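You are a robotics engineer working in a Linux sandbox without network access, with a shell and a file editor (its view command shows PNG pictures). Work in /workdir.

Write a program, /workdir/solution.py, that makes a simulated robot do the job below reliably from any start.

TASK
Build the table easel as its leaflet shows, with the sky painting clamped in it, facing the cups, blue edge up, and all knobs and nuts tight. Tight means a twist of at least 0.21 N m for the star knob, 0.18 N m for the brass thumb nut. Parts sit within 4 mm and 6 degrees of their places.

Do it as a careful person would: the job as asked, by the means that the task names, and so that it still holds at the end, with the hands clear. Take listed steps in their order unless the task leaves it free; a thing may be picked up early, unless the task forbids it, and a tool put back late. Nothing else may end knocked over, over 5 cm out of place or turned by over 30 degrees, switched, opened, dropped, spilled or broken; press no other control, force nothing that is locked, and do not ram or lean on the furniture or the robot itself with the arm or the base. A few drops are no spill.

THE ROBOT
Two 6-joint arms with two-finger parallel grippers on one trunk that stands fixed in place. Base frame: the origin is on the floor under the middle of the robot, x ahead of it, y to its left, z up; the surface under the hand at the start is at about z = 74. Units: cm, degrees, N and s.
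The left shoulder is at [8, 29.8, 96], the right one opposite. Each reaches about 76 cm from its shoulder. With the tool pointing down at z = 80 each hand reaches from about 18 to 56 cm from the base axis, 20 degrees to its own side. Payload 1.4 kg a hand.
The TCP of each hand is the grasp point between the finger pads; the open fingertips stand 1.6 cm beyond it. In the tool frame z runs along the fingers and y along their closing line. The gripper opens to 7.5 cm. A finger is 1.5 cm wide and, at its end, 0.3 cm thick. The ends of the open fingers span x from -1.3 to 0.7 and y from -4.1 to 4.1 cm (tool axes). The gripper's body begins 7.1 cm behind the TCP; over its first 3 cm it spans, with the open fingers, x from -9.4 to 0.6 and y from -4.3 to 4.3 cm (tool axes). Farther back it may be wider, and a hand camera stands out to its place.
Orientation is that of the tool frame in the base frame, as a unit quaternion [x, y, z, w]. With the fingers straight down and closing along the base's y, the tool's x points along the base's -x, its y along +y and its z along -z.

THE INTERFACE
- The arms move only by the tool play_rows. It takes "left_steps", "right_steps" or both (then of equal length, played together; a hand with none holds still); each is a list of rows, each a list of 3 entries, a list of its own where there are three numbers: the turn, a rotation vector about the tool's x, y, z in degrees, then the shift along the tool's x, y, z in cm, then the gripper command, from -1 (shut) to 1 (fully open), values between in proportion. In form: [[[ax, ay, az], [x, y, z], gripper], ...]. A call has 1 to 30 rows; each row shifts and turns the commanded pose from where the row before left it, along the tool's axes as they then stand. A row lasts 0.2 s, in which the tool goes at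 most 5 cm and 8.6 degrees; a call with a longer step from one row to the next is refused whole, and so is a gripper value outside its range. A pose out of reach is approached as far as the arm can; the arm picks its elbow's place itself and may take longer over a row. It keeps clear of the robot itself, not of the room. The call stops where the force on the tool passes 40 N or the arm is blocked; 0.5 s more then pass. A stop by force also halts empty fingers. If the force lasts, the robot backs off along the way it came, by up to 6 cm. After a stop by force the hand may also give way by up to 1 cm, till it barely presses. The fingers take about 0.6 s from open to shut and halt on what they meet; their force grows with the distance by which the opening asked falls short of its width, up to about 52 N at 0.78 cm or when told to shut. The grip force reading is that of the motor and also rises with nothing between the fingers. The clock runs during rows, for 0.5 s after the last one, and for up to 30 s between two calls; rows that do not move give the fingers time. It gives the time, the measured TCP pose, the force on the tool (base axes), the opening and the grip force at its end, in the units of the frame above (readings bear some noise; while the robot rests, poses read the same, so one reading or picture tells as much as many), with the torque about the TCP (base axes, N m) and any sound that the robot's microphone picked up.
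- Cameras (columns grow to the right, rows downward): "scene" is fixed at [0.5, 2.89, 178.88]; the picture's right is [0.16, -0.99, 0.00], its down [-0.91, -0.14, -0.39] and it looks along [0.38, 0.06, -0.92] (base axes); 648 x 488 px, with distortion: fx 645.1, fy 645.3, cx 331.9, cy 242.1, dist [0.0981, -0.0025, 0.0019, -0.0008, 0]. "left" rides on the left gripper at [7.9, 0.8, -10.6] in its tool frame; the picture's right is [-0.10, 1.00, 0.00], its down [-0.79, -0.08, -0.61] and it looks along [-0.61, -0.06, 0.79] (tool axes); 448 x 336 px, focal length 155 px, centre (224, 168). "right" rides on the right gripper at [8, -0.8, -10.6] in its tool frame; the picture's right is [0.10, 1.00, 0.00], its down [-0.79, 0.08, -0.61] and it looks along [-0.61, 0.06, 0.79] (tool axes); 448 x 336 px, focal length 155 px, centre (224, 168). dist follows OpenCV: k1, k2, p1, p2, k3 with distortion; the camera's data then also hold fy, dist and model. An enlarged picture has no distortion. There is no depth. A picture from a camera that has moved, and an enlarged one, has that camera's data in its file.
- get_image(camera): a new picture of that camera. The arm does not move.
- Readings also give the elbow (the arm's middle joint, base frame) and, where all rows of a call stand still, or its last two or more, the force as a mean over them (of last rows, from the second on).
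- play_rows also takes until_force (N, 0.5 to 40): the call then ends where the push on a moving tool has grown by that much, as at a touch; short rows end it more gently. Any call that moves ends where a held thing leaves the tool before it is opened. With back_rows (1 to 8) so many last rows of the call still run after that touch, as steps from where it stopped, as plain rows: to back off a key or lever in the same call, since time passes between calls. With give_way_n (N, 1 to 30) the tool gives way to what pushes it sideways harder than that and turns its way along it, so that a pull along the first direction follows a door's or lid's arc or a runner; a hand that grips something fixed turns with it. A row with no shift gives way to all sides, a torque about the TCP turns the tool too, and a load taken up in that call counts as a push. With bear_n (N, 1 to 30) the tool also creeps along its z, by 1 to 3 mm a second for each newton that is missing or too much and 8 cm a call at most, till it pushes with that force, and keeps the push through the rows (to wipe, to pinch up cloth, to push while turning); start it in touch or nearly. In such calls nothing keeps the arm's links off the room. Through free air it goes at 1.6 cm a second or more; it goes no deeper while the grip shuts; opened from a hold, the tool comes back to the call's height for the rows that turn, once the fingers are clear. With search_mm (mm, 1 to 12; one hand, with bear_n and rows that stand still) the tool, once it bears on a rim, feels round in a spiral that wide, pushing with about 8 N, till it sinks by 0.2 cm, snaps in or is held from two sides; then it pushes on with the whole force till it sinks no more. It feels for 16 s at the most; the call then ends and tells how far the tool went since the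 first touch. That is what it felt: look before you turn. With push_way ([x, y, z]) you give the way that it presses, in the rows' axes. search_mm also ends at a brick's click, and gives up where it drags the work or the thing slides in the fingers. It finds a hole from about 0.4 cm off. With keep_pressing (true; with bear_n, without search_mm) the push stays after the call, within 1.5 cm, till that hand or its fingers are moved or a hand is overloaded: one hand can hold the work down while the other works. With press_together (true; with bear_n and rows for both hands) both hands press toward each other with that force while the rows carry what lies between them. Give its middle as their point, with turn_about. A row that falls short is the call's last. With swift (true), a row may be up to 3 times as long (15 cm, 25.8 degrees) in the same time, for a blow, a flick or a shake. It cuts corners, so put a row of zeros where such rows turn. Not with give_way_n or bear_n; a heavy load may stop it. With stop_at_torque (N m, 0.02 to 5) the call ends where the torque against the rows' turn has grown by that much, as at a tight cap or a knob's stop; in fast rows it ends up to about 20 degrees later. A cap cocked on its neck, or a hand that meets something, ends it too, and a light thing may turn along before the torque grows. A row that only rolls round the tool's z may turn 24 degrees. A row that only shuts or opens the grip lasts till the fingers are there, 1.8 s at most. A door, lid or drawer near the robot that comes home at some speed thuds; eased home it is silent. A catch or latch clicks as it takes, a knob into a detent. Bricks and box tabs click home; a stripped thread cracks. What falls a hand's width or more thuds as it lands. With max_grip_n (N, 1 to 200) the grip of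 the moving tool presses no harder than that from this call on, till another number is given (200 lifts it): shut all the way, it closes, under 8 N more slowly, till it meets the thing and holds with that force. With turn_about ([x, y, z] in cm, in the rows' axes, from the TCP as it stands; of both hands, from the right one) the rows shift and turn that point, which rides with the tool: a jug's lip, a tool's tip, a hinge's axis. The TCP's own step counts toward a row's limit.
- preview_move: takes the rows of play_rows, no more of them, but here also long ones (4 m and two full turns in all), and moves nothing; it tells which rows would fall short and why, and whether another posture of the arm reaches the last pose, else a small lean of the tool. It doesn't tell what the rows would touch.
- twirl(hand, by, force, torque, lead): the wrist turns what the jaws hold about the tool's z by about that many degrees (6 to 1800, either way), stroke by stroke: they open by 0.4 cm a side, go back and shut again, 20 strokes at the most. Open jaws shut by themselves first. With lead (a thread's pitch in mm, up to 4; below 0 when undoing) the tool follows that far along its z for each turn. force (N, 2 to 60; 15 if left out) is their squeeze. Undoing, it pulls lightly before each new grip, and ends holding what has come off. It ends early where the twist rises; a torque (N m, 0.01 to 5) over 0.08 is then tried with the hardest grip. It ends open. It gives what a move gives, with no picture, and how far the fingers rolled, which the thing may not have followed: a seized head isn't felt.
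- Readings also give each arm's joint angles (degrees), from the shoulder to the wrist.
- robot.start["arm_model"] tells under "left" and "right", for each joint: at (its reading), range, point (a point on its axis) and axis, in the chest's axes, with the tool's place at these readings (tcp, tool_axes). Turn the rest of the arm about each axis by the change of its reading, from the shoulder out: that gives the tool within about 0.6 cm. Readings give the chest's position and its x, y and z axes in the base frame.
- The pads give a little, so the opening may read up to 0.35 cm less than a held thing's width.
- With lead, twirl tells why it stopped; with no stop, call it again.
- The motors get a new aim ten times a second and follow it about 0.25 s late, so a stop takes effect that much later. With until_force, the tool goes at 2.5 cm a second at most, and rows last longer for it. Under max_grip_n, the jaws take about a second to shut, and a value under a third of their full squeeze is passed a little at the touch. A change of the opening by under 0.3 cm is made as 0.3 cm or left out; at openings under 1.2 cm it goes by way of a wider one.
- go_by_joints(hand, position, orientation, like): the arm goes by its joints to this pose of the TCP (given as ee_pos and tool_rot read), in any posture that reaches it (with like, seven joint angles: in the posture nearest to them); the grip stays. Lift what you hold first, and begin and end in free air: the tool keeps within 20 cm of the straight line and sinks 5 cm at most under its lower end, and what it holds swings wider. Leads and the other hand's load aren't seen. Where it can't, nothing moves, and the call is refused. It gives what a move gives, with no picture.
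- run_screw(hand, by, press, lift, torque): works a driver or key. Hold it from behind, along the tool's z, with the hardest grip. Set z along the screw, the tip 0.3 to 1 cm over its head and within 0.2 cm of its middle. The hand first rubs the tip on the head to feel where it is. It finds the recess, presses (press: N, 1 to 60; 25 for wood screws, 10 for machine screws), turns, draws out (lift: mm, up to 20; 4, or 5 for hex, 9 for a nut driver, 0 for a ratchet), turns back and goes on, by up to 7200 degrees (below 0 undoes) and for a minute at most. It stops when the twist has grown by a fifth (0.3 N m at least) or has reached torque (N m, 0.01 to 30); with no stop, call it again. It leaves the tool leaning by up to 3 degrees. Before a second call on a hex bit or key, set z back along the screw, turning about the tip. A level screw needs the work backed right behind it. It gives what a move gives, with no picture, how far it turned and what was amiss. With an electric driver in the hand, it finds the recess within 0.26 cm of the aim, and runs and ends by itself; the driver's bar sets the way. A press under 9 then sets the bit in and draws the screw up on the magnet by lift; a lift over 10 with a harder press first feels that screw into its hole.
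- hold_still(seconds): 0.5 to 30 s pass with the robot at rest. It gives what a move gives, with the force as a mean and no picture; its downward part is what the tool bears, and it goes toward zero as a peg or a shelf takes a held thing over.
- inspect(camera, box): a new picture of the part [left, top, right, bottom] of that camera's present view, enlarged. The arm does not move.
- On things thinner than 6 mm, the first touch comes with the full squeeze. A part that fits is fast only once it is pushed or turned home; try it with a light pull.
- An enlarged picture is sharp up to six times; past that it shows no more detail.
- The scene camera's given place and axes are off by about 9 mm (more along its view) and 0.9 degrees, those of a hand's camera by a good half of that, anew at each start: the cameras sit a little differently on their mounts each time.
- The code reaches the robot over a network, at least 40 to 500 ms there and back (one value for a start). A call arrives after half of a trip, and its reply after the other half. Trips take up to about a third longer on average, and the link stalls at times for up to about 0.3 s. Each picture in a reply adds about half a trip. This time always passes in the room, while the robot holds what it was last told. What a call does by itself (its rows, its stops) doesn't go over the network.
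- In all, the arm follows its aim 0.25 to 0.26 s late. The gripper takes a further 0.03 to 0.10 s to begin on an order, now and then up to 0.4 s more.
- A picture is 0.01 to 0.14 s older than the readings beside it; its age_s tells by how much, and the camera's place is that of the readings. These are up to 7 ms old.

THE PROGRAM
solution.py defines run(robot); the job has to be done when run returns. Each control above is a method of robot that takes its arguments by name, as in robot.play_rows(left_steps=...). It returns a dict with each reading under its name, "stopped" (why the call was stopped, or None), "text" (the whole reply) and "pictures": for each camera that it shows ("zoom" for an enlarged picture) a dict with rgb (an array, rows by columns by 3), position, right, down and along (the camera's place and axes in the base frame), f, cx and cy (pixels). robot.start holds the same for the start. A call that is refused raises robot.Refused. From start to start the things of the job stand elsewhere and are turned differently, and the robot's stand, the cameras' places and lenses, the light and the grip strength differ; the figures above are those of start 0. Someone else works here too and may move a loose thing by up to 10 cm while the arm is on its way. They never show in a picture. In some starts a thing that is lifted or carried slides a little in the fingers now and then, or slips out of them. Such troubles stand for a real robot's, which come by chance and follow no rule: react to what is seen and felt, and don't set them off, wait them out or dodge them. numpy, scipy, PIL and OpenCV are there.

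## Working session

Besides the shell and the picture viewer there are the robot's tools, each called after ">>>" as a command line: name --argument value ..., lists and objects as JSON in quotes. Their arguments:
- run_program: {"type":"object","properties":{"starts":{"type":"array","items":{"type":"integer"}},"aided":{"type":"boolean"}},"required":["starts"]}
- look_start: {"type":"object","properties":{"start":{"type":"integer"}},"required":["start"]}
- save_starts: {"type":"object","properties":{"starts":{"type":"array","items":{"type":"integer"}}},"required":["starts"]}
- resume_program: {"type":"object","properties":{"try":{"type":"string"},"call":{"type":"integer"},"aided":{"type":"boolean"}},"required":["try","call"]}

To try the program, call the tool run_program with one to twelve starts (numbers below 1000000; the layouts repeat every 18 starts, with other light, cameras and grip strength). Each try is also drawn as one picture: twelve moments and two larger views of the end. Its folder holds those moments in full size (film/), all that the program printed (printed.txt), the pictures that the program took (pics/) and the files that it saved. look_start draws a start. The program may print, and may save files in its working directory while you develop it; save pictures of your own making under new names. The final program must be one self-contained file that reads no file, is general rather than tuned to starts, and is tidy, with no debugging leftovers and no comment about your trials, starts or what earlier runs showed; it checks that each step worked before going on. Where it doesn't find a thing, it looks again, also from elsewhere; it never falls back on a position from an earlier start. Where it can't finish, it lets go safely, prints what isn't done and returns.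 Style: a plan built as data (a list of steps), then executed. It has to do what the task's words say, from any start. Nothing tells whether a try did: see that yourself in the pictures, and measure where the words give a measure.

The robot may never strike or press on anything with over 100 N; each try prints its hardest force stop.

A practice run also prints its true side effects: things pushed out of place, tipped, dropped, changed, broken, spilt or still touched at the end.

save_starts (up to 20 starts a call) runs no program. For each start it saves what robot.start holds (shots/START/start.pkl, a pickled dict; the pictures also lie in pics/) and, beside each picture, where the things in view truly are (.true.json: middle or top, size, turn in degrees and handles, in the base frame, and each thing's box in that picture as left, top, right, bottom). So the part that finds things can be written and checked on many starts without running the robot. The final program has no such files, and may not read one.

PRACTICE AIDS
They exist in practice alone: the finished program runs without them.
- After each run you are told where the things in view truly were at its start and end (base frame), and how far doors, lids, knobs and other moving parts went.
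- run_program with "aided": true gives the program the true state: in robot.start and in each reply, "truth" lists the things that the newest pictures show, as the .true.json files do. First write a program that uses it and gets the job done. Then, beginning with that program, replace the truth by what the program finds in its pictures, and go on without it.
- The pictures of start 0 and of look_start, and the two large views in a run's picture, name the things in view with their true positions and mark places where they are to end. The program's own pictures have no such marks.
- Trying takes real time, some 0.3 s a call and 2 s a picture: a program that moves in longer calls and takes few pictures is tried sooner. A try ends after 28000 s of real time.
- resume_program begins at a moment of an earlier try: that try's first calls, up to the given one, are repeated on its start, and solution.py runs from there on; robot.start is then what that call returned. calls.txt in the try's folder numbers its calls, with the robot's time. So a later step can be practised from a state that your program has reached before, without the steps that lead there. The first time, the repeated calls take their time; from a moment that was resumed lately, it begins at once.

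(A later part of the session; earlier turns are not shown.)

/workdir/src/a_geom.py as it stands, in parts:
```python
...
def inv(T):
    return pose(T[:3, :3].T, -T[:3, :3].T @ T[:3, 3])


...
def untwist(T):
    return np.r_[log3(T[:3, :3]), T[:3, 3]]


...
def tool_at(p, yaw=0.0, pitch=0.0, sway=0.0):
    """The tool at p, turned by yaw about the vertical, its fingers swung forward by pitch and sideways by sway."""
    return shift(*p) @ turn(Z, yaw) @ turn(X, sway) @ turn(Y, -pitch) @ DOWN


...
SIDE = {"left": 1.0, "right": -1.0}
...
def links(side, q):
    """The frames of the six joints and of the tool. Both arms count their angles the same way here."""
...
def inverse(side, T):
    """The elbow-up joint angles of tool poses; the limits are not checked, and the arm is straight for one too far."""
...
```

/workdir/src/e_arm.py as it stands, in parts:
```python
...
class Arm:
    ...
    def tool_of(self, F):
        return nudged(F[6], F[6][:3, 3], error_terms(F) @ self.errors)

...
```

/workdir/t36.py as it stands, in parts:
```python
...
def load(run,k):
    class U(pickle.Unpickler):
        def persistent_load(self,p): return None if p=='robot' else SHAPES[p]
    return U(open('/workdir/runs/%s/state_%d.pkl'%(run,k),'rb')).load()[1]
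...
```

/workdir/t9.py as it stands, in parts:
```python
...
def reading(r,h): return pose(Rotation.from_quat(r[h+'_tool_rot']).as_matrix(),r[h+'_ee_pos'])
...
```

View /workdir/tmp/a.png

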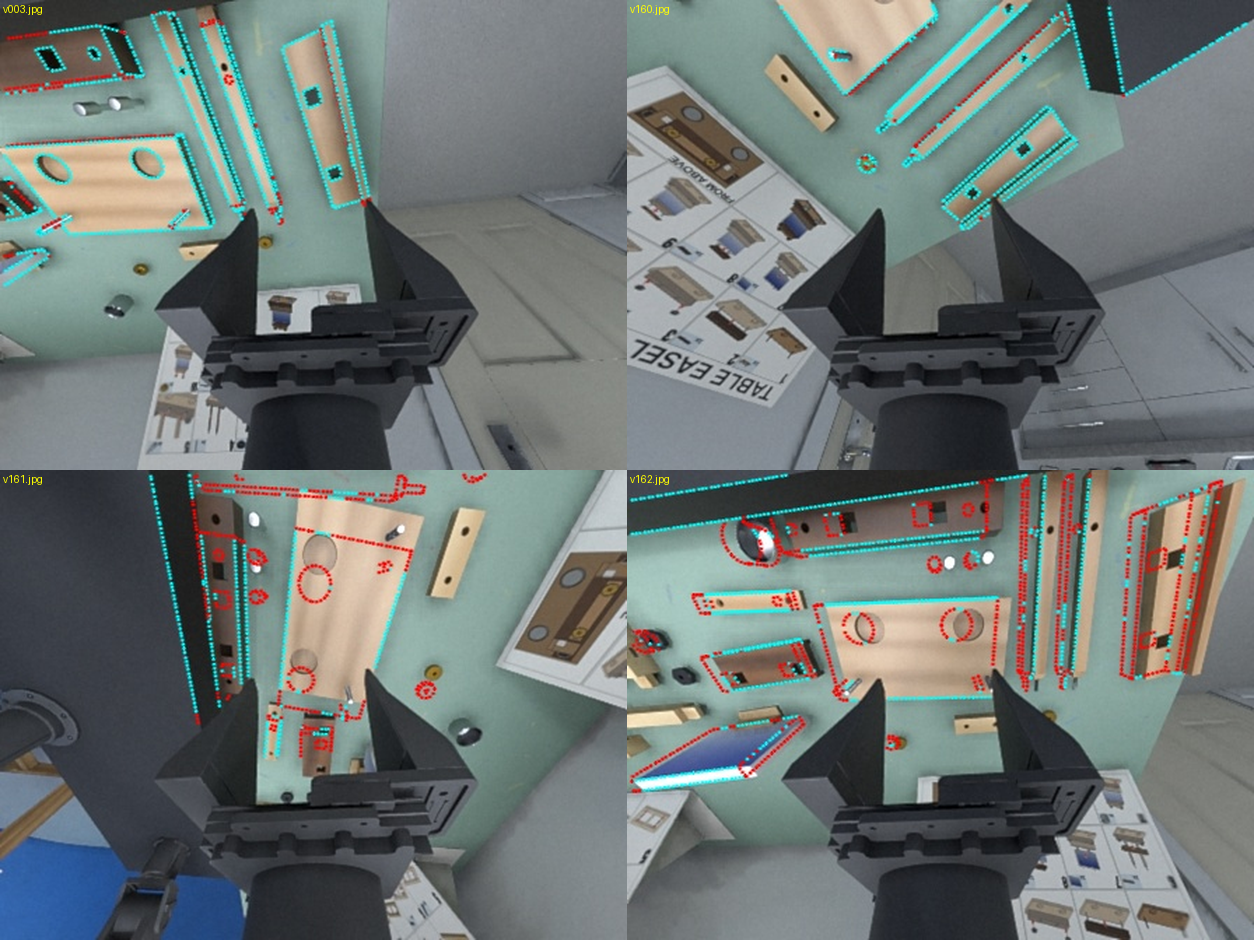

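```bash
cd /workdir; sed -n '/^def fit/,$p' src/d_view.py; grep -n "def \|^class " src/d_view.py; cat replay.py; cat surv.py | head -40
```

```text
def fit(views, targets, free, screens, reaches=(4, 3, 2.5, 2, 1.5), rng=None):
    """Move the free bodies till the targets' edges lie on those in the views.

    free tells each body's step for a common row of numbers, each of which is expected to be about 1 in size.
    Returns these numbers and their covariance."""
    def move():
        for body, basis in free.items():
            body.local = nudged(*first[body], basis @ a)

    def sight():
        seen = [(view, body, *view.visible(body, screens)) for view in views for body in targets]
        return [item for item in seen if len(item[2]) >= 4]

    first = {body: (body.local, pivot_of(body)) for body in free}
    n = next(iter(free.values())).shape[1]
    a, H = np.zeros(n), np.eye(n)
    seen = sight()
    if seen and rng is not None:
        a = rough_fit(seen, free, rng)
        move()
    for k, reach in enumerate(reaches):
        if k == 2 or (k == 0 and a.any()):
            seen = sight()
        terms = []
        for view, body, P, D in seen:
            U, N, *_ = view.normals(body.T, P, D)
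            offset, weight = view.edges_near(U, N, reach)
            terms.append((offset, weight * view.inside(U, 1), np.einsum("pi,pik->pk", N, pixel_rates(view, body, P, free))))
        if not terms:
            break
        r, w, J = (np.concatenate(part) for part in zip(*terms))
        step = np.zeros(n)
        for scale in (0.8, 0.5, 0.35, 0.3):
            W = w / (1 + ((r - J @ step) / (scale * reach)) ** 2) ** 2 / (0.6 + 0.25 * reach) ** 2
            H = J.T @ (J * W[:, None]) + np.eye(n)
            step = np.linalg.solve(H, J.T @ (W * r) - a)
        a = a + step
        move()
    return a, np.linalg.inv(H)
5:def picture_pose(picture):
10:class View:
13:    def __init__(self, picture, camera):
27:    def project(self, Q):
31:    def pixels(self, P):
34:    def inside(self, U, border=3):
37:    def rays(self, U):
40:    def ground(self, U, z):
45:    def hidden(self, P, screens, owner=None):
62:    def normals(self, T, P, D):
69:    def visible(self, body, screens, spacing=3.0):
81:    def response(self, U, N):
89:    def edginess(self, U, N, blur):
103:    def edges_near(self, U, N, reach):
117:    def support(self, body, screens, across=False):
131:def play(turns=(0, 0, 0), shifts=(0, 0, 0)):
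137:def pivot_of(body):
142:def nudged(local, pivot, step):
146:def pixel_rates(view, body, P, free):
163:def rough_fit(seen, free, rng):
190:def fit(views, targets, free, screens, reaches=(4, 3, 2.5, 2, 1.5), rng=None):
195:    def move():
199:    def sight():
"""python -i replay.py RUNDIR [script]: runs the try's own solution.py (or the given one) against the logged replies"""
import sys,os,pickle,cv2
class End(BaseException): pass
class Replay:
    Refused=type('Refused',(Exception,),{})
    def __init__(s,d,stop=10**9):
        s.f=open(d+'/replies.pkl','rb'); s.n=-1; s.stop=stop; s.start=s.next('start')
    def next(s,name):
        s.n+=1
        if s.n>s.stop: raise End()
        try: n,k,r=pickle.load(s.f)
        except EOFError: raise End()
        if n!=name: print('diverged at',s.n,n,name); raise End()
        for p in r['pictures'].values(): p['rgb']=cv2.imdecode(p['rgb'],1)
        return r
    def __getattr__(s,name): return lambda **k: s.next(name)
def replay(d,stop=10**9,src=None):
    d=os.path.abspath(d); code=open(src or d+'/solution.py').read(); os.makedirs('/workdir/tmp/replay',exist_ok=True); os.chdir('/workdir/tmp/replay')
    G={}; exec(compile(code,'solution.py','exec'),G); G['Rec'].save=lambda *a:None; G['checkpoint']=lambda *a:None
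    init=G['Shop'].__init__
    def spy(self,robot): G['W']=self; init(self,robot)
    G['Shop'].__init__=spy
    shoot=G['Shop'].shoot; G['SHOTS']=[]
    def keep(self,*a,**k): G['W']=self; v=shoot(self,*a,**k); G['SHOTS']=G['SHOTS'][-5:]+[v]; return v
    G['Shop'].shoot=keep
    try: G['run'](Replay(d,stop))
    except End: pass
    os.chdir('/workdir'); return G
exec(open('/workdir/dev.py').read())
def load(s):
    """the survey part of the replies of the latest try on start s that began with one"""
    for d in sorted(glob.glob('/workdir/runs/*_start%d'%s),reverse=True):
        L=open(d+'/log.txt').read()
        if d.split('/')[-1]>'033' and 'STEP 0' not in L: continue
        m=__import__('re').search(r'#(\d+) (STEP 1|TROUBLE)',L); last=int(m[1]) if m else 10**9
        f=open(d+'/replies.pkl','rb'); out=[]
        while len(out)<=last:
            try: n,k,r=pickle.load(f)
            except EOFError: break
            for p in r['pictures'].values(): p['rgb']=cv2.imdecode(p['rgb'],1)
            out.append((n,k,r))
        return out
def note(*a): pass
def fmt(T): return "%s %.0f"%(T[:3,3].round(1),heading(T))
class R0:
    def __init__(s,start): s.start=start
class Off(Scout):
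    def __init__(w,s):
        w.L=load(s); super().__init__(R0(w.L[0][2])); w.i=1
    def tour(w,stations):
        scene=[]; hands=0
        while w.i<len(w.L):
            n,k,r=w.L[w.i]
            if n=='inspect' and k['camera']=='scene' and hands: return
            w.i+=1
            if n=='inspect' and k['camera']=='scene': scene.append(View(r['pictures']['zoom'],w.scene)); continue
            if scene: yield scene; scene=[]
            if n=='play_rows': w.read(r)
            elif k['camera']!='scene':
                arm=w.arms[k['camera']=='right']; hands=1; yield [View(r['pictures'][arm.side],arm.camera)]
```

```bash
cd /workdir; sed -n '60,188p' src/d_view.py; sed -n '40,80p' surv.py; cat dev.py | head -30; ls runs | tr '\n' ' ' | tail -c 1500
```

```text
        return hidden

    def normals(self, T, P, D):
        """Pixels, unit normals and foreshortening of the edge points of a body at T."""
        M = inv(self.camera.T) @ T
        Q, E = apply(M, P), D @ M[:3, :3].T
        way = E[:, :2] - Q[:, :2] * (E[:, 2:] / np.maximum(Q[:, 2:], 1e-3))
        return self.project(Q), unit(np.c_[-way[:, 1], way[:, 0]]), np.linalg.norm(way, axis=1), Q

    def visible(self, body, screens, spacing=3.0):
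        """The body's edge points that this picture can show, thinned out to a few pixels apart."""
        T = body.T
        P, D = body.shape.outline(apply(inv(T), self.camera.T[:3, 3]))
        U, N, length, Q = self.normals(T, P, D)
        keep = np.flatnonzero(self.inside(U) & (Q[:, 2] > 2) & (length > 0.2))
        if len(keep):
            stride = np.cumsum(Shape.STEP * length[keep] * self.f[0] / Q[keep, 2] / spacing).astype(int)
            keep = keep[np.r_[True, np.diff(stride) > 0]]
            keep = keep[~self.hidden(apply(T, P[keep]), [body] + [s for s in screens + self.robot if s is not body], body)]
        return P[keep], D[keep]

    def response(self, U, N):
        """How strongly the colour changes across the normals N (and not along them), in units of the grain."""
        at = U.astype(np.float32)
        gx, gy = (cv2.remap(g, at[..., 0], at[..., 1], cv2.INTER_LINEAR) for g in (self.gx, self.gy))
        nx, ny = N[:, None, 0, None], N[:, None, 1, None]
        across = np.linalg.norm(gx * nx + gy * ny, axis=2)
        return np.maximum(across - 0.7 * np.linalg.norm(gy * nx - gx * ny, axis=2), 0) / self.grain

    def edginess(self, U, N, blur):
        """How much of an edge across N there is within about blur pixels of U: up to 1, and near 0 in clutter."""
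        blur = min((1.2, 2.0, 3.0, 4.5, 6.5), key=lambda level: abs(level - blur))
        if blur not in self.charts:
            angles = np.arange(8) * np.pi / 8
            across = [np.linalg.norm(self.gx * math.cos(t) + self.gy * math.sin(t), axis=2) for t in angles]
            charts = [np.maximum(across[k] - 0.8 * across[k - 4], 0) / self.grain for k in range(8)]
            disc = cv2.getStructuringElement(cv2.MORPH_ELLIPSE, (2 * int(blur * 0.8) + 1,) * 2)
            charts = np.array([cv2.GaussianBlur(cv2.dilate(c / (c + 6), disc), (0, 0), 0.55 * blur) for c in charts])
            self.charts[blur] = np.pad(120 * (charts - 0.7 * charts.mean(0)), ((0, 0), (1, 1), (1, 1))).astype(np.int8)
        at = np.clip(U + 1.5, 0, self.size + 1).astype(int)
        way = np.round(np.arctan2(N[..., 1], N[..., 0]) * 8 / np.pi).astype(int) % 8
        return self.charts[blur][way, at[..., 1], at[..., 0]] / np.float32(120)

    def edges_near(self, U, N, reach):
        """For each point, the offset along its normal to the likeliest edge, and that edge's weight."""
        steps = np.arange(-math.ceil(reach) - 1, math.ceil(reach) + 2, dtype=float)
        line = U[:, None] + steps[None, :, None] * N[:, None]
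        side = 1.2 * np.c_[-N[:, 1], N[:, 0]][:, None]
        S = (self.response(line - side, N) + self.response(line, N) + self.response(line + side, N)) / 3
        mid = S[:, 1:-1]
        peaks = np.where((mid >= S[:, :-2]) & (mid > S[:, 2:]) & (mid > 1.6), mid / (mid + 5), 0)
        best = (peaks * np.exp(-0.7 * (steps[1:-1] / reach) ** 2)).argmax(1)
        rows = np.arange(len(U))
        a, b, c = S[rows, best], S[rows, best + 1], S[rows, best + 2]
        offset = steps[best + 1] + np.clip(0.5 * (a - c) / np.minimum(a - 2 * b + c, -1e-6), -0.5, 0.5)
        return offset, np.minimum(peaks[rows, best] * 1.8, 1.0)

    def support(self, body, screens, across=False):
        """The share of the body's visible edge points, or of those across its length, that are confirmed, and their number."""
        P, D = self.visible(body, screens)
        if across:
            some = np.abs(D[:, np.ptp(body.shape.corners, axis=0).argmax()]) < 0.7
            P, D = P[some], D[some]
        if len(P) < 4:
            return 0.0, 0
        U, N, _, Q = self.normals(body.T, P, D)
        tolerance = np.clip(0.07 * self.f[0] / np.median(Q[:, 2]), 1.0, 3.0)
        offset, weight = self.edges_near(U, N, tolerance + 0.5)
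        return float(np.mean((weight > 0) & (np.abs(offset) < tolerance))), len(P)


def play(turns=(0, 0, 0), shifts=(0, 0, 0)):
    """How far a body may be off: turns (degrees) and shifts (cm) along its parent's axes, as columns."""
    sigma = np.r_[np.radians(np.broadcast_to(turns, 3)), np.broadcast_to(shifts, 3)]
    return np.diag(sigma)[:, sigma > 0]


def pivot_of(body):
    """A held thing turns about the grasp point, all else about its own origin (given in the parent's axes)."""
    return np.zeros(3) if body.parent is not None and body.parent.kind == "tool" else body.local[:3, 3]


def nudged(local, pivot, step):
    return shift(*pivot) @ twist(step) @ shift(*-pivot) @ local


def pixel_rates(view, body, P, free):
    """How the pixels of a body's points move with the free numbers (points x 2 x numbers)."""
    C, world = view.camera.T, apply(body.T, P)
    Q = apply(inv(C), world)
    depth = np.maximum(Q[:, 2], 1.0)[:, None, None]
    slope = (C[:3, :2].T - Q[:, :2, None] / depth * C[:3, 2]) * view.f[:, None] / depth
    J = np.zeros((len(P), 2, next(iter(free.values())).shape[1]))
    for sign, chain in ((1, body.chain()), (-1, view.camera.chain())):
        for node in chain:
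            if node in free:
                frame = node.parent.T if node.parent else np.eye(4)
                arm = (world - apply(frame, pivot_of(node)))[:, None]
                rates = np.concatenate([np.cross(arm, slope) @ frame[:3, :3], slope @ frame[:3, :3]], 2)
                J += sign * (rates.reshape(-1, 6) @ free[node]).reshape(J.shape)
    return J


def rough_fit(seen, free, rng):
    """Search the widest directions of the doubt by trial, where it is too wide for following the nearest edges."""
    keep = 500 / max(500, sum(len(item[2]) for item in seen))
    sets = []
    for view, body, P, D in seen:
        some = rng.random(len(P)) < max(keep, 20 / len(P))
        U, N, *_ = view.normals(body.T, P[some], D[some])
        sets.append((view, U, N, pixel_rates(view, body, P[some], free)))
    J = np.concatenate([item[3] for item in sets])
    _, sizes, ways = np.linalg.svd(J.reshape(-1, J.shape[2]) / math.sqrt(len(J)), full_matrices=False)
    sizes, ways = sizes[:7], ways[:7]
    if sizes[0] < 2.0:
        return np.zeros(J.shape[2])
    count = min(4000, 150 * len(sizes) ** 2)
    trials, blur = np.r_[np.zeros((1, len(sizes))), 1.25 * rng.normal(size=(count, len(sizes)))], min(6.0, max(1.5, sizes[0] / 2.5))
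    while True:
        scores = -0.004 * (trials ** 2).sum(1)
        for view, U, N, rates in sets:
            scores += view.edginess(U + np.einsum("pik,tk->tpi", rates @ ways.T, trials), N, blur).sum(1) / len(J)
        trials = trials[np.argsort(-scores)[:25]]
        if blur < 1.3:
            return trials[0] @ ways
        near = np.repeat(trials, count // 100, 0)
        trials = np.r_[trials, near + rng.normal(size=near.shape) * np.minimum(0.7, 0.6 * blur / sizes)]
        blur = max(1.2, blur * 0.65)

import pickle,glob,json,sys,time
for f in sorted(glob.glob('/workdir/src/[a-y]_*.py')): exec(compile(open(f).read(),f,'exec'))
np.set_printoptions(precision=2,suppress=True,linewidth=170)
def draw(view,bodies,screens=None,scale=1,gamma=1):
    im=cv2.resize((255*(view.rgb/255)**gamma).astype(np.uint8),None,fx=scale,fy=scale,interpolation=cv2.INTER_CUBIC)
    for b in bodies:
        P,D=view.visible(b,screens if screens is not None else bodies,spacing=3.0/min(scale,1.5))
        if len(P)==0: continue
        U,N,_,Q=view.normals(b.T,P,D); o,w=view.edges_near(U,N,2)
        for u,oo,ww in zip(U,o,w):
            p=((u+.5)*scale-.5)*16
            cv2.circle(im,(int(p[0]),int(p[1])),14,(0,255,255) if ww>0 and abs(oo)<1 else (255,0,0),-1,cv2.LINE_AA,4)
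    return im
def sheet(ims,path='tmp/a.png',cols=3,size=None):
    h=max(i.shape[0] for i in ims);w=max(i.shape[1] for i in ims)
    W=np.zeros((h*((len(ims)+cols-1)//cols),w*cols,3),np.uint8)
    for k,i in enumerate(ims): W[k//cols*h:k//cols*h+i.shape[0],k%cols*w:k%cols*w+i.shape[1]]=i
    cv2.imwrite(path,W[...,::-1])
def shift_search(view,bodies,screens,R=60,step=1):
    US=[];NS=[]
    for b in bodies:
        P,D=view.visible(b,screens,spacing=6)
        if len(P): U,N,_,Q=view.normals(b.T,P,D); US.append(U);NS.append(N)
    if not US: return None,0
    U=np.vstack(US);N=np.vstack(NS)
    k=np.random.default_rng(0).permutation(len(U))[:200];U=U[k];N=N[k]
    g=np.stack(np.meshgrid(np.arange(-R,R+1,step),np.arange(-R,R+1,step)),-1).reshape(-1,2)
    S=view.response(U[:,None]+g[None],N); S=(S/(S+5)).mean(0)
    d=g[S.argmax()]; c=U.mean(0)
    a,b=unit(view.rays(c+d)),unit(view.rays(c))
002_start1 003_start9 004_start16 005_start0 006_start12 006_start3 006_start9 007_start7 008_start13 008_start16 008_start7 009_start13 009_start2 009_start4 009_start5 009_start6 009_start8 010_start3 011_start12 012_start12 013_start12 014_start30 015_start30 016_start12 017_start12 018_start12 019_start12 020_start12 021_start12 022_start12 023_start12 024_start12 025_start12 026_start12 027_start12 028_start12 029_start12 030_start12 031_start36 031_start37 031_start38 031_start39 031_start40 031_start41 031_start42 031_start43 031_start44 031_start45 031_start46 031_start47 032_start48 032_start49 032_start50 032_start51 032_start52 032_start53 033_start56 033_start62 033_start63 033_start66 034_start54 034_start56 034_start62 034_start63 035_start54 035_start60 035_start62 035_start66 036_start54 037_start57 037_start61 037_start65 037_start72 038_start75 038_start79 038_start83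 038_start90 039_start100 039_start92 039_start94 039_start96 040_start110 040_start112 040_start114 040_start118 041_start126 041_start127 041_start129 041_start131 041_start132 041_start133 041_start136 041_start137 
```

```bash
cd /workdir; cat > t40.py <<'EOF'
from t36 import *
import glob
for d in sorted(glob.glob('/workdir/runs/04[01]*')+glob.glob('/workdir/runs/03[89]*')):
    ks=sorted(int(p.split('_')[-1][:-4]) for p in glob.glob(d+'/state_*.pkl'))
    try: W=load(d.split('/')[-1],ks[-1])
    except Exception as e: print(d,e); continue
    for arm in W.arms:
        T=tool_at((33,20*SIDE[arm.side],85),0,0); q=inverse(arm.side,T); e=untwist(inv(T)@arm.tool_of(links(arm.side,q)))
        print(d[-12:],ks[-1],arm.side[0],arm.errors[:22].round(1).tolist(), '|%.1f'%np.linalg.norm(arm.errors[:22]), np.degrees(e[:3]).round(1), e[3:].round(1))
EOF
python t40.py 2>&1 | cut -c1-220
```

```text
/038_start75 5 l [0.4, 0.2, -0.2, 0.7, -0.7, -0.5, 0.0, 0.1, 0.3, 0.7, -0.0, -0.2, 0.4, -0.4, 0.1, -0.8, 0.2, -0.8, 0.2, 1.2, 0.2, -0.0] |2.3 [0.4 0.6 0.5] [ 0.   0.3 -0.3]
/038_start75 5 r [0.5, -0.1, -0.3, -1.2, -1.1, 1.4, 0.1, 0.1, 0.4, 0.6, 0.0, -0.1, -1.1, -0.3, -0.3, 0.3, -0.2, -0.6, -0.1, -2.1, 0.8, 0.6] |3.6 [ 1.7 -2.9 -4.8] [-0.4  0.1  0.1]
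/038_start79 2 l [-0.5, -0.3, -0.2, -2.0, -0.2, -0.9, 0.1, -0.5, 0.9, -0.0, -0.1, -0.3, 0.8, -0.5, 0.2, 0.4, -0.3, -0.8, -0.3, -2.7, 0.6, -0.2] |4.0 [ 1.9 -5.7  3.9] [-1.1 -0.8 -0.1]
/038_start79 2 r [0.1, 0.0, -0.2, -0.3, -1.8, -0.8, 0.1, -0.4, 1.0, 0.2, -0.2, -0.3, 0.7, -0.4, 0.0, -0.2, -0.2, -0.4, 0.2, 0.4, 0.1, 0.1] |2.5 [ 2.6 -2.5  2.1] [-1.  -0.4 -0.2]
/038_start83 2 l [-0.3, 0.4, -0.4, 2.5, 0.4, -1.0, 0.0, -0.0, 0.8, 1.2, 0.0, -0.0, 0.8, -0.6, 0.2, 0.4, 0.0, -1.2, -0.2, 2.1, 0.4, -0.2] |4.2 [-2.   2.7  3.4] [0.6 0.9 0.1]
/038_start83 2 r [-0.2, 0.1, 0.5, 0.2, 0.4, -1.3, 0.1, 0.1, 0.7, 0.7, -0.1, -0.2, 1.0, -0.2, 0.4, -0.7, -0.4, -0.7, -0.2, -0.3, -0.8, 0.7] |2.6 [0.1 0.5 4.2] [ 0.9 -0.1 -0.1]
/038_start90 3 l [-0.4, -0.5, -0.1, -2.6, -0.8, -0.6, 0.3, -0.4, 0.5, -0.2, -0.1, 0.0, 0.5, 2.2, -0.0, 0.4, -0.2, -0.5, -0.3, -2.8, 0.1, 0.1] |4.7 [ 2.8 -5.1  2.8] [-0.1 -1.3  0.2]
/038_start90 3 r [-0.4, 0.5, 0.6, 2.4, -0.7, -0.1, -0.1, -0.1, 0.6, 0.6, -0.2, -0.1, 0.1, -0.3, -0.1, -0.6, -0.1, -0.9, 0.3, 3.4, -0.6, 0.6] |4.6 [2.6 3.9 0.6] [ 0.8 -1.6 -0.2]
039_start100 5 l [-0.1, -0.0, -0.4, -0.3, -0.1, -0.2, 0.1, 0.2, 0.7, 0.3, 0.0, 0.1, 0.2, -0.4, -0.0, 0.2, 0.1, -0.6, 0.0, -1.8, 0.7, 0.2] |2.3 [ 0.3 -0.8  0.9] [ 0.   0.1 -0.2]
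039_start100 5 r [-0.5, -0.1, 0.2, 1.9, 1.2, -0.6, 0.2, -0.2, 0.8, 0.5, -0.1, 0.0, 0.5, -0.3, 0.3, 0.1, -0.3, -0.7, -0.6, 2.4, -1.0, -0.4] |3.9 [-0.7  3.5  3.3] [ 0.5 -0.5  0. ]
/039_start92 24 l [0.1, -0.3, 0.3, -1.4, -0.2, -0.8, 0.2, -0.0, 0.6, 1.0, -0.1, 0.0, 0.6, -0.4, 0.2, 0.2, -0.2, -0.7, 0.0, -1.1, 0.1, 0.9] |2.7 [ 0.7 -2.5  2. ] [-0.5 -0.   0. ]
/039_start92 24 r [0.1, 0.4, -0.6, -0.5, -0.3, 0.1, -0.0, 0.6, 0.5, 0.6, -0.1, -0.0, -0.0, -0.1, -0.1, 0.5, -0.1, -0.8, 0.0, 0.2, 0.2, 1.1] |2.0 [ 0.6 -1.6 -0.5] [-0.5  0.2 -0.1]
/039_start94 24 l [0.4, -0.1, -0.0, 1.6, -0.4, 0.9, 0.2, 0.1, 0.7, 1.1, -0.0, 0.1, -0.8, -0.6, -0.2, 0.3, 0.3, -1.2, 0.1, 1.9, 1.0, -0.1] |3.5 [-0.7  2.7 -3.5] [0.2 0.7 0.2]
/039_start94 24 r [-0.3, 0.5, -0.6, -0.9, 1.5, -0.2, -0.0, 0.5, 0.8, 1.7, -0.1, 0.0, 0.1, -0.3, 0.1, 0.4, -0.3, -0.8, 0.1, -2.1, -0.8, 1.5] |4.0 [-3.1 -1.1  1.1] [ 0.1  0.6 -0.1]
/039_start96 16 l [0.2, -0.3, 0.0, -0.3, -0.2, -0.3, 0.2, -0.1, 0.5, 0.3, -0.0, 0.1, 0.2, -0.5, 0.2, 0.1, 0.2, -1.1, -0.2, 0.3, -0.1, -0.3] |1.5 [ 0.4 -1.3  0.7] [-0.5 -0.   0. ]
/039_start96 16 r [0.4, 0.3, -0.0, -1.3, -0.9, -1.0, -0.0, -0.6, 0.4, 0.2, -0.1, -0.1, 0.8, -0.5, 0.2, 0.0, -0.2, -0.6, -0.3, -2.2, -0.4, 0.4] |3.3 [ 0.9 -3.7  2.5] [-0.7  0.4 -0.1]
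040_start110 2 l [0.0, 0.0, -0.1, -1.2, -0.4, -0.6, 0.0, 0.1, 0.2, 0.0, -0.1, -0.2, 0.5, -0.4, 0.0, -0.5, 0.1, -0.5, -0.2, -0.8, -0.1, 0.1] |1.9 [ 1.  -2.7  2.1] [-0.6 -0.5 -0.1]
040_start110 2 r [-0.0, 0.8, -0.8, -0.2, -0.2, -0.1, -0.1, 0.1, 0.5, 0.1, -0.3, -0.2, 0.2, -0.2, -0.3, -0.4, -0.4, -0.7, 0.9, 0.1, -0.6, 0.4] |2.0 [ 0.2 -1.6 -0.5] [-0.8 -0.2 -0.2]
040_start112 2 l [0.4, -0.4, 0.1, 1.7, -0.2, 0.8, 0.4, -0.3, 1.0, 0.8, 0.1, -0.3, -0.7, -0.4, -0.2, -0.2, 0.1, -0.9, 0.4, 2.0, 0.1, -0.9] |3.5 [-0.8  1.7 -3.5] [ 0.1  0.4 -0.1]
040_start112 2 r [-0.2, 0.1, -0.4, -0.5, 1.4, -0.1, 0.2, -0.2, 1.2, -0.4, -0.3, -0.3, 0.1, -0.6, -0.0, 0.2, -0.3, -0.8, -0.2, -1.7, -1.2, 0.6] |3.2 [-2.5 -1.4  1. ] [-0.1  0.4 -0.1]
040_start114 2 l [0.2, -0.0, 0.2, 0.1, -0.0, -0.3, 0.1, -0.8, 1.2, 0.2, 0.1, -0.2, 0.2, -0.4, 0.0, 0.6, -0.0, -1.1, 0.3, 0.7, 0.1, -0.3] |2.1 [ 0.3 -1.6  0.2] [-0.8  0.1  0.1]
040_start114 2 r [0.3, -0.2, 0.0, -1.5, -1.0, -0.9, 0.2, -0.2, 0.6, -0.1, -0.1, -0.1, 0.8, -0.4, 0.2, 0.0, -0.1, -0.4, -0.3, -1.0, -0.1, 0.2] |2.6 [ 0.7 -3.7  2.4] [-1.   0.3  0. ]
040_start118 2 l [-0.4, -0.5, -0.2, -0.2, -0.0, -0.2, 0.2, 0.0, 0.5, 0.2, 0.4, -0.0, 0.2, -0.6, -0.1, 0.1, 0.2, -0.7, -0.2, -1.0, 0.2, -0.4] |1.8 [ 0.8 -1.4  1.6] [-0.1 -0.3 -0. ]
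040_start118 2 r [-0.6, 0.1, 0.6, 1.4, 1.1, -0.9, 0.2, -0.2, 1.0, 0.4, -0.1, -0.4, 0.7, -0.2, 0.1, -1.0, -0.2, -0.9, -0.2, 1.6, -1.0, 0.3] |3.5 [-0.5  2.8  3.8] [ 0.9 -0.7 -0.2]
041_start126 1 l [0.3, -2.1, 0.7, -1.3, -1.1, -1.0, -0.1, 0.5, 1.7, -0.2, 0.2, -0.6, 0.9, 0.3, -0.1, 1.4, 1.5, -0.7, -0.1, -1.5, 2.2, -1.3] |5.1 [ 1.7 -4.6  2.6] [ 0.4  0.5 -0.1]
041_start126 1 r [0.1, 0.3, 1.3, 2.3, -0.8, -0.2, -0.1, -0.7, 1.2, 1.4, 0.1, -0.1, 0.2, -0.3, -0.0, -0.3, 0.3, -0.6, 0.2, 3.0, -0.3, 0.7] |4.7 [3.  4.1 0.4] [ 1.1 -1.2 -0.1]
041_start127 16 l [-0.3, 0.3, -0.3, 2.4, 1.4, -1.2, 0.0, 0.2, 0.4, -0.0, -0.0, -0.0, 1.0, -0.5, 0.2, -0.3, 0.0, -0.9, 0.1, 2.0, -1.0, -0.4] |4.1 [-3.4  2.4  3.7] [ 0.6  0.8 -0.1]
041_start127 16 r [0.1, -0.1, -0.1, 0.7, 0.1, -0.4, 0.1, 0.1, 0.5, 0.9, -0.2, -0.2, 0.4, -0.1, -0.0, -0.1, -0.3, -0.2, -0.2, -0.6, -0.1, 0.2] |1.7 [0.1 0.6 1.4] [ 0.7 -0.  -0.2]
041_start129 24 l [0.4, -0.3, 0.1, 0.7, -0.7, -0.6, 0.1, 0.0, 0.7, 1.0, 0.0, 0.1, 0.5, -0.5, 0.2, 0.1, -0.1, -0.8, 0.1, 0.7, -0.9, 0.1] |2.3 [0.8 0.9 1. ] [ 0.2 -0.  -0.1]
041_start129 24 r [0.6, 0.2, -0.4, -1.1, -1.1, 1.4, 0.0, 0.1, 0.3, 0.6, 0.0, -0.2, -1.2, -0.3, -0.3, -0.0, -0.2, -0.6, -0.2, -3.0, -0.5, 0.7] |4.1 [ 1.3 -3.5 -4.9] [-0.1 -0.2  0.1]
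041_start131 24 l [-0.7, -0.4, 0.2, 0.3, 2.0, 0.9, 0.3, -0.1, 0.9, 0.9, 0.1, 0.0, -0.7, -0.6, -0.3, -0.1, 0.0, -1.0, 0.2, -1.1, -0.1, 0.1] |3.2 [-3.4 -1.3 -1.6] [ 0.4  0.3 -0.1]
041_start131 24 r [-0.4, 0.4, -0.1, 2.5, 0.5, -1.2, -0.0, 0.3, 0.8, 0.7, -0.0, 0.0, 0.9, -0.5, 0.4, 0.4, -0.2, -1.0, 0.3, 2.3, -0.3, 0.2] |4.2 [0.9 4.2 3.8] [ 1.  -0.6  0.1]
041_start132 24 l [0.0, -0.4, -0.0, -0.3, -0.2, -0.2, 0.2, 0.0, 0.6, 0.6, 0.0, 0.1, 0.1, -0.5, 0.2, 0.1, 0.0, -1.1, -0.1, -0.2, 0.0, 0.0] |1.6 [ 0.1 -1.5  0.7] [-0.3  0.1  0.2]
041_start132 24 r [0.2, 0.0, -0.2, -1.4, -0.8, -1.1, 0.0, 0.0, 0.4, 0.6, 0.1, -0.4, 0.9, -0.3, 0.2, -0.8, -0.2, -0.8, 0.2, -2.6, -0.1, 0.2] |3.7 [ 0.9 -4.3  2.7] [-0.3  0.3 -0.2]
041_start133 24 l [-0.3, -0.3, 0.2, -2.9, -0.2, -1.2, 0.2, -0.2, 0.8, 1.1, -0.0, 0.1, 0.9, -0.5, 0.4, 0.3, -0.3, -0.6, -0.0, -3.0, 0.3, 1.3] |5.0 [ 2.  -5.   3.9] [-0.9 -0.6 -0. ]
041_start133 24 r [0.2, -0.2, 0.0, -0.6, -1.7, -0.8, 0.1, -0.0, 0.7, 0.7, -0.1, 0.1, 0.6, -0.3, 0.1, 0.2, -0.1, -0.4, 0.1, 0.9, 0.4, 0.4] |2.6 [ 2.3 -2.1  1.9] [-1.  -0.2  0.1]
041_start136 24 l [-0.4, 0.1, -0.3, -0.4, -0.1, -0.2, 0.1, 0.2, 0.6, 0.5, -0.1, -0.1, 0.1, -0.4, 0.1, -0.1, -0.0, -0.5, -0.1, -1.4, 0.5, 0.6] |2.0 [ 0.3 -1.1  1.3] [ 0.1 -0.2 -0.1]
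041_start136 24 r [-0.7, -0.0, 0.1, 1.9, 1.3, -0.9, 0.1, -0.0, 0.7, 0.9, -0.1, 0.0, 0.7, -0.4, 0.1, 0.6, -0.4, -0.9, 0.1, 1.3, -1.0, 0.2] |3.6 [-0.6  3.3  4. ] [ 0.8 -0.7  0.1]
041_start137 1 l [-0.3, 0.4, 0.5, 1.9, 0.3, -0.9, 0.1, -0.5, 0.7, 0.8, -0.2, -0.1, 0.7, -0.5, 0.1, -0.3, 0.1, -1.4, -0.2, 1.2, 0.8, 0.7] |3.4 [-2.3  2.7  3.2] [ 1.1  0.9 -0.1]
041_start137 1 r [-0.0, -0.1, 0.2, 0.5, 0.2, -1.1, 0.0, 0.3, 0.9, 0.2, -0.2, -0.1, 0.9, -0.2, 0.3, -0.3, -0.1, -0.5, -0.6, -0.5, -0.2, 0.4] |2.2 [-0.   1.   3.8] [ 1.  -0.  -0.1]
```

```bash
cd /workdir; cat > t41.py <<'EOF'
from t36 import *
import glob
rows=[];E=[]
for d in sorted(glob.glob('/workdir/runs/04[01]*')+glob.glob('/workdir/runs/03[89]*')):
    ks=sorted(int(p.split('_')[-1][:-4]) for p in glob.glob(d+'/state_*.pkl'))
    if ks[-1]<5: continue
    W=load(d.split('/')[-1],ks[-1]); W0=load(d.split('/')[-1],0)
    for arm,a0 in zip(W.arms,W0.arms):
        arm.errors[22:]=0; out=[]
        for T in (a0.reading,tool_at((33,28*SIDE[arm.side],95),0,0),tool_at((45,25*SIDE[arm.side],80),0,0),tool_at((33,0,80),0,0),tool_at((50,20*SIDE[arm.side],85),0,45)):
            q=inverse(arm.side,T); out.append((arm.tool_of(links(arm.side,q))-T)[:3,3])
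        rows.append(np.concatenate(out)); E.append(arm.errors[:22].copy())
        print(d[-4:],arm.side[0],a0.reading[:3,3].round(0),*[o.round(1) for o in out])
rows=np.array(rows);E=np.array(E);print(rows.mean(0).round(2),rows.std(0).round(2),sep='\n');print(E.mean(0).round(2),E.std(0).round(2),sep='\n')
C=np.corrcoef(E.T)
for i in range(22):
    for j in range(i):
        if abs(C[i,j])>0.6: print(i,j,C[i,j].round(2))
EOF
python t41.py 2>&1 | cut -c1-220; grep -n "def links" -A22 src/a_geom.py
```

```text
rt75 l [33. 21. 96.] [0.1 0.3 0.2] [0.1 0.1 0.2] [0.  0.3 0.1] [0.2 0.6 0.1] [-0.2  0.4 -0.4]
rt75 r [ 32. -11.  97.] [ 0.1  0.4 -0.1] [ 0.3 -0.1  0. ] [ 0.2  0.2 -0.1] [-0.1  0.6 -0.1] [-0.   0.3  0.7]
t100 l [33. 22. 96.] [-0.1  0.   0. ] [-0.1  0.1  0. ] [-0.1  0.  -0.1] [-0.3 -0.1 -0.1] [-0.4 -0.   0.2]
t100 r [32. -9. 96.] [-0.2 -0.9 -0.1] [-0.5 -0.1 -0. ] [-0.6 -0.4 -0.3] [-0.1 -1.3 -0.2] [-0.5 -0.7 -1.4]
rt92 l [35. 19. 97.] [ 0.5 -0.1  0. ] [0.5 0.1 0. ] [ 0.5  0.1 -0. ] [ 0.3 -0.3  0. ] [0.1 0.1 0.7]
rt92 r [ 27.  -4. 100.] [ 0.5  0.3 -0.1] [ 0.6 -0.  -0. ] [ 0.5  0.  -0.1] [ 0.4  0.3 -0.1] [0.4 0.1 0.1]
rt94 l [31. 13. 99.] [-0.1  0.9 -0. ] [-0.3  0.4  0. ] [-0.4  0.6 -0.1] [ 0.2  1.2 -0.2] [-0.3  0.8 -1. ]
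rt94 r [32. -8. 97.] [-0.3  0.6  0.2] [0.1 0.4 0.1] [-0.   0.3 -0. ] [-0.4  0.6  0.1] [-0.3  0.3  0.3]
rt96 l [35. 19. 97.] [ 0.5  0.  -0.1] [ 0.5  0.1 -0.1] [ 0.5  0.1 -0.2] [ 0.5 -0.  -0.1] [0.3 0.1 0. ]
rt96 r [ 32. -10.  97.] [0.5 0.7 0.1] [ 0.7 -0.   0.1] [ 0.7  0.2 -0. ] [ 0.3  0.9 -0. ] [0.4 0.4 0.9]
t127 l [35. 20. 96.] [-0.5  0.8  0.1] [-0.7  0.4  0.2] [-0.8  0.4  0. ] [-0.1  1.3 -0.1] [-0.6  0.6 -1.1]
t127 r [ 28. -43. 100.] [-0.6  0.3  0.2] [-0.7  0.1  0.3] [-0.7  0.1  0.2] [-0.6 -0.2  0.1] [-0.8  0.  -0.3]
t129 l [ 29.  17. 103.] [-0.2  0.   0.1] [-0.2 -0.2  0.1] [-0.2 -0.   0.1] [0.  0.3 0.1] [-0.3  0.2 -0.4]
t129 r [ 28. -43.  96.] [-0.  -1.   0.2] [ 0.1 -0.5  0.1] [ 0.  -0.2 -0. ] [-0.3  0.3 -0.1] [-0.3 -0.   0.7]
t131 l [26.  9. 99.] [-0.2  0.4 -0. ] [-0.5  0.2  0.1] [-0.6  0.  -0. ] [-0.4  0.2 -0.2] [-0.9 -0.  -0.1]
t131 r [ 30. -15. 100.] [-0.7 -0.8 -0.1] [-1. -0. -0.] [-1.1 -0.3 -0.1] [-0.4 -1.5 -0.2] [-0.9 -0.7 -1.7]
t132 l [37. 21. 97.] [0.2 0.  0.1] [0.3 0.  0.1] [ 0.3  0.  -0. ] [ 0.2 -0.  -0. ] [0.  0.1 0.2]
t132 r [32. -9. 97.] [0.2 0.6 0.2] [0.3 0.  0.3] [0.3 0.1 0.2] [0.1 0.8 0.2] [-0.2  0.3  0.9]
t133 l [33. 21. 97.] [ 0.9 -0.5  0. ] [ 1.1 -0.1  0. ] [ 1.  -0.3 -0.1] [ 0.2 -1.3  0. ] [ 0.4 -0.5  1.4]
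t133 r [ 26.  -7. 101.] [ 1.1  0.  -0.1] [ 0.8 -0.3  0.1] [ 0.8 -0.2 -0. ] [ 1.   0.1 -0.1] [ 0.6 -0.2  0.4]
t136 l [32. 24. 99.] [-0.  -0.2  0.1] [ 0.  -0.2  0.1] [-0.1 -0.3 -0. ] [-0.5 -0.3  0. ] [-0.4 -0.4  0.2]
t136 r [ 27.  -6. 100.] [-0.4 -1.2 -0. ] [-0.9 -0.2 -0. ] [-0.9 -0.6 -0.1] [-0.3 -1.4 -0.1] [-0.7 -0.9 -1.2]
[ 0.06  0.03  0.05  0.02  0.01  0.08 -0.04  0.01 -0.03 -0.01  0.04 -0.04 -0.2   0.01 -0.04]
[0.45 0.58 0.11 0.56 0.22 0.09 0.57 0.28 0.1  0.39 0.79 0.12 0.43 0.42 0.81]
[-0.01 -0.02 -0.12  0.01 -0.04 -0.3   0.1   0.06  0.61  0.7  -0.04 -0.02  0.24 -0.39  0.08  0.08 -0.11 -0.76 -0.   -0.36 -0.1   0.34]
[0.38 0.26 0.26 1.38 0.95 0.78 0.09 0.23 0.16 0.36 0.07 0.13 0.63 0.13 0.2  0.34 0.18 0.22 0.2  1.74 0.58 0.49]
2 1 -0.75
4 0 -0.84
6 1 -0.92
6 2 0.68
7 2 -0.73
8 0 -0.64
11 8 0.64
12 5 -1.0
14 5 -0.92
14 12 0.9
15 11 0.71
19 3 0.88
21 3 -0.69
21 19 -0.64
122:def links(side, q):
123-    """The frames of the six joints and of the tool. Both arms count their angles the same way here."""
124-    F = [shift(*shoulder(side)) @ spin(2, q[0])]
125-    F.append(F[-1] @ shift(x=2) @ spin(1, q[1]))
126-    F.append(F[-1] @ shift(z=UPPER) @ spin(1, q[2] - 90))
127-    F.append(F[-1] @ shift(FORE[0], 0, FORE[1]) @ spin(1, q[3] - 90))
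128-    F.append(F[-1] @ shift(z=-WRIST) @ spin(0, q[4]))
129-    F.append(F[-1] @ spin(2, q[5]))
130-    F.append(F[-1] @ shift(-HAND[0], 0, -HAND[1]) @ DOWN)
131-    return F
132-
133-
134-def forward(side, q):
135-    return links(side, q)[-1]
136-
137-
138-def inverse(side, T):
139-    """The elbow-up joint angles of tool poses; the limits are not checked, and the arm is straight for one too far."""
140-    R = T[..., :3, :3] @ DOWN[:3, :3]
141-    w = T[..., :3, 3] + R @ (HAND[0], 0, HAND[1]) - shoulder(side)
142-    q0 = np.arctan2(w[..., 1], w[..., 0])
143-    c, s = np.cos(q0)[..., None], np.sin(q0)[..., None]
144-    ahead, aside = c * R[..., 0, :] + s * R[..., 1, :], c * R[..., 1, :] - s * R[..., 0, :]
```

```bash
cd /workdir; cat all21.sh t21.py; grep -n "def tool_at" -A5 src/a_geom.py
```

```text
export OMP_NUM_THREADS=1; cd /workdir; echo $@ | tr ' ' '\n' | xargs -P 2 -I{} sh -c 'Q=1 python t21.py {} > tmp/s{}.txt 2>&1'; for s in $@; do cat tmp/s$s.txt | cut -c1-240; done
exec(open('/workdir/surv.py').read())
VERB="Q" not in __import__("os").environ
def note(what,*a):
    if VERB and what in('try','find'): print(what,*a)
    if VERB and what=='study': print(what," ".join("%s %.2f/%d" % (b.kind, s, n) for b, (s, n) in a[1].items()))
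    if what=='find': MER[a[0]].append(a[1])
ims=[]
for s in map(int,sys.argv[1:]):
    MER=collections.defaultdict(list)
    t=time.time(); w=Off(s); SIGHTS=[]; rev=w.review
    w.review=lambda album:(SIGHTS.append(rev(album)),SIGHTS[-1])[1]
    try: w.survey()
    except Trouble as e: print(s,e)
    sights=SIGHTS[-1]; w.clutter=w.clutter or Clutter(sights,w.things); truth=start_truth(s); out=[]
    A=np.array([[b.T[:2,3],min((o for o in truth if o.kind==b.kind),key=lambda o:gap_between(o.T,b.T)[0]).T[:2,3]] for b in w.things]).reshape(-1,2,2); A=A[np.linalg.norm(A[:,0]-A[:,1],axis=1)<6]
    M=cv2.estimateAffinePartial2D(A[:,1].copy(),A[:,0].copy(),method=cv2.LMEDS)[0] if len(A)>2 else np.eye(3)[:2]; ang=math.degrees(math.atan2(M[1,0],M[0,0])); out.append('gauge %s %.1f %.3f stand %.1f'%((M@(40,10,1)-(40,10)).round(1),ang,np.hypot(*M[0,:2]),w.fixtures[0].T[0,3]))
    for o in truth: T=turn(Z,ang)@o.T; T[:2,3]=M@np.r_[o.T[:2,3],1]; o.local=T
    for b in w.parts:
        if b not in w.things: out.append('%s MISSING'%b.kind); continue
        o=min((o for o in truth if o.kind==b.kind),key=lambda o:gap_between(o.T,b.T)[0]); d=gap_between(o.T,b.T)[0]
        a=0 if FACES[b.kind].length==FACES[b.kind].width else wrap(heading(o.T)-heading(b.T),180 if b.kind in('beam','rail') else 360)
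        if d>.5 or abs(a)>3: out.append('%s OFF %.1f %.0f'%(b.kind,d,a))
    print(s,'%.0fs'%(time.time()-t),out,' '.join('%s %.2f'%(k[:2],v[-1]) for k,v in MER.items()),flush=True)
    pickle.dump(([(b.kind,b.T) for b in w.parts],w.clutter.__dict__),open('/workdir/tmp/w%d.pkl'%s,'wb'))
    c=w.clutter; h=c.filled.sum(2); im=np.where(c.table[...,None]>0,(60,110,60),(0,0,0)).astype(np.uint8)
    im[h>0]=cv2.applyColorMap((h*9).astype(np.uint8),cv2.COLORMAP_JET)[...,::-1][h>0]
    im[distances(level(1,c.GRID).reshape(-1,3),w.things).reshape(h.shape)<.3]=255
    im=cv2.resize(im[::-1,::-1],None,fx=3,fy=3,interpolation=0); cv2.putText(im,str(s),(3,15),0,.5,(255,255,0)); ims.append(im)
sheet(ims,'tmp/h%s.png'%sys.argv[1])
if VERB:
    sheet([cv2.resize(draw(v,w.things,w.things),(448,336),interpolation=cv2.INTER_AREA)//(1+v.blind[...,None].astype(np.uint8) if len(v.blind)==336 else 1+cv2.resize(v.blind.astype(np.uint8),(448,336))[...,None]) for v in sights],cols=4)
97:def tool_at(p, yaw=0.0, pitch=0.0, sway=0.0):
98-    """The tool at p, turned by yaw about the vertical, its fingers swung forward by pitch and sideways by sway."""
99-    return shift(*p) @ turn(Z, yaw) @ turn(X, sway) @ turn(Y, -pitch) @ DOWN
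100-
101-
102-# ---------------------------------------------------------------- the arm's kinematics
```

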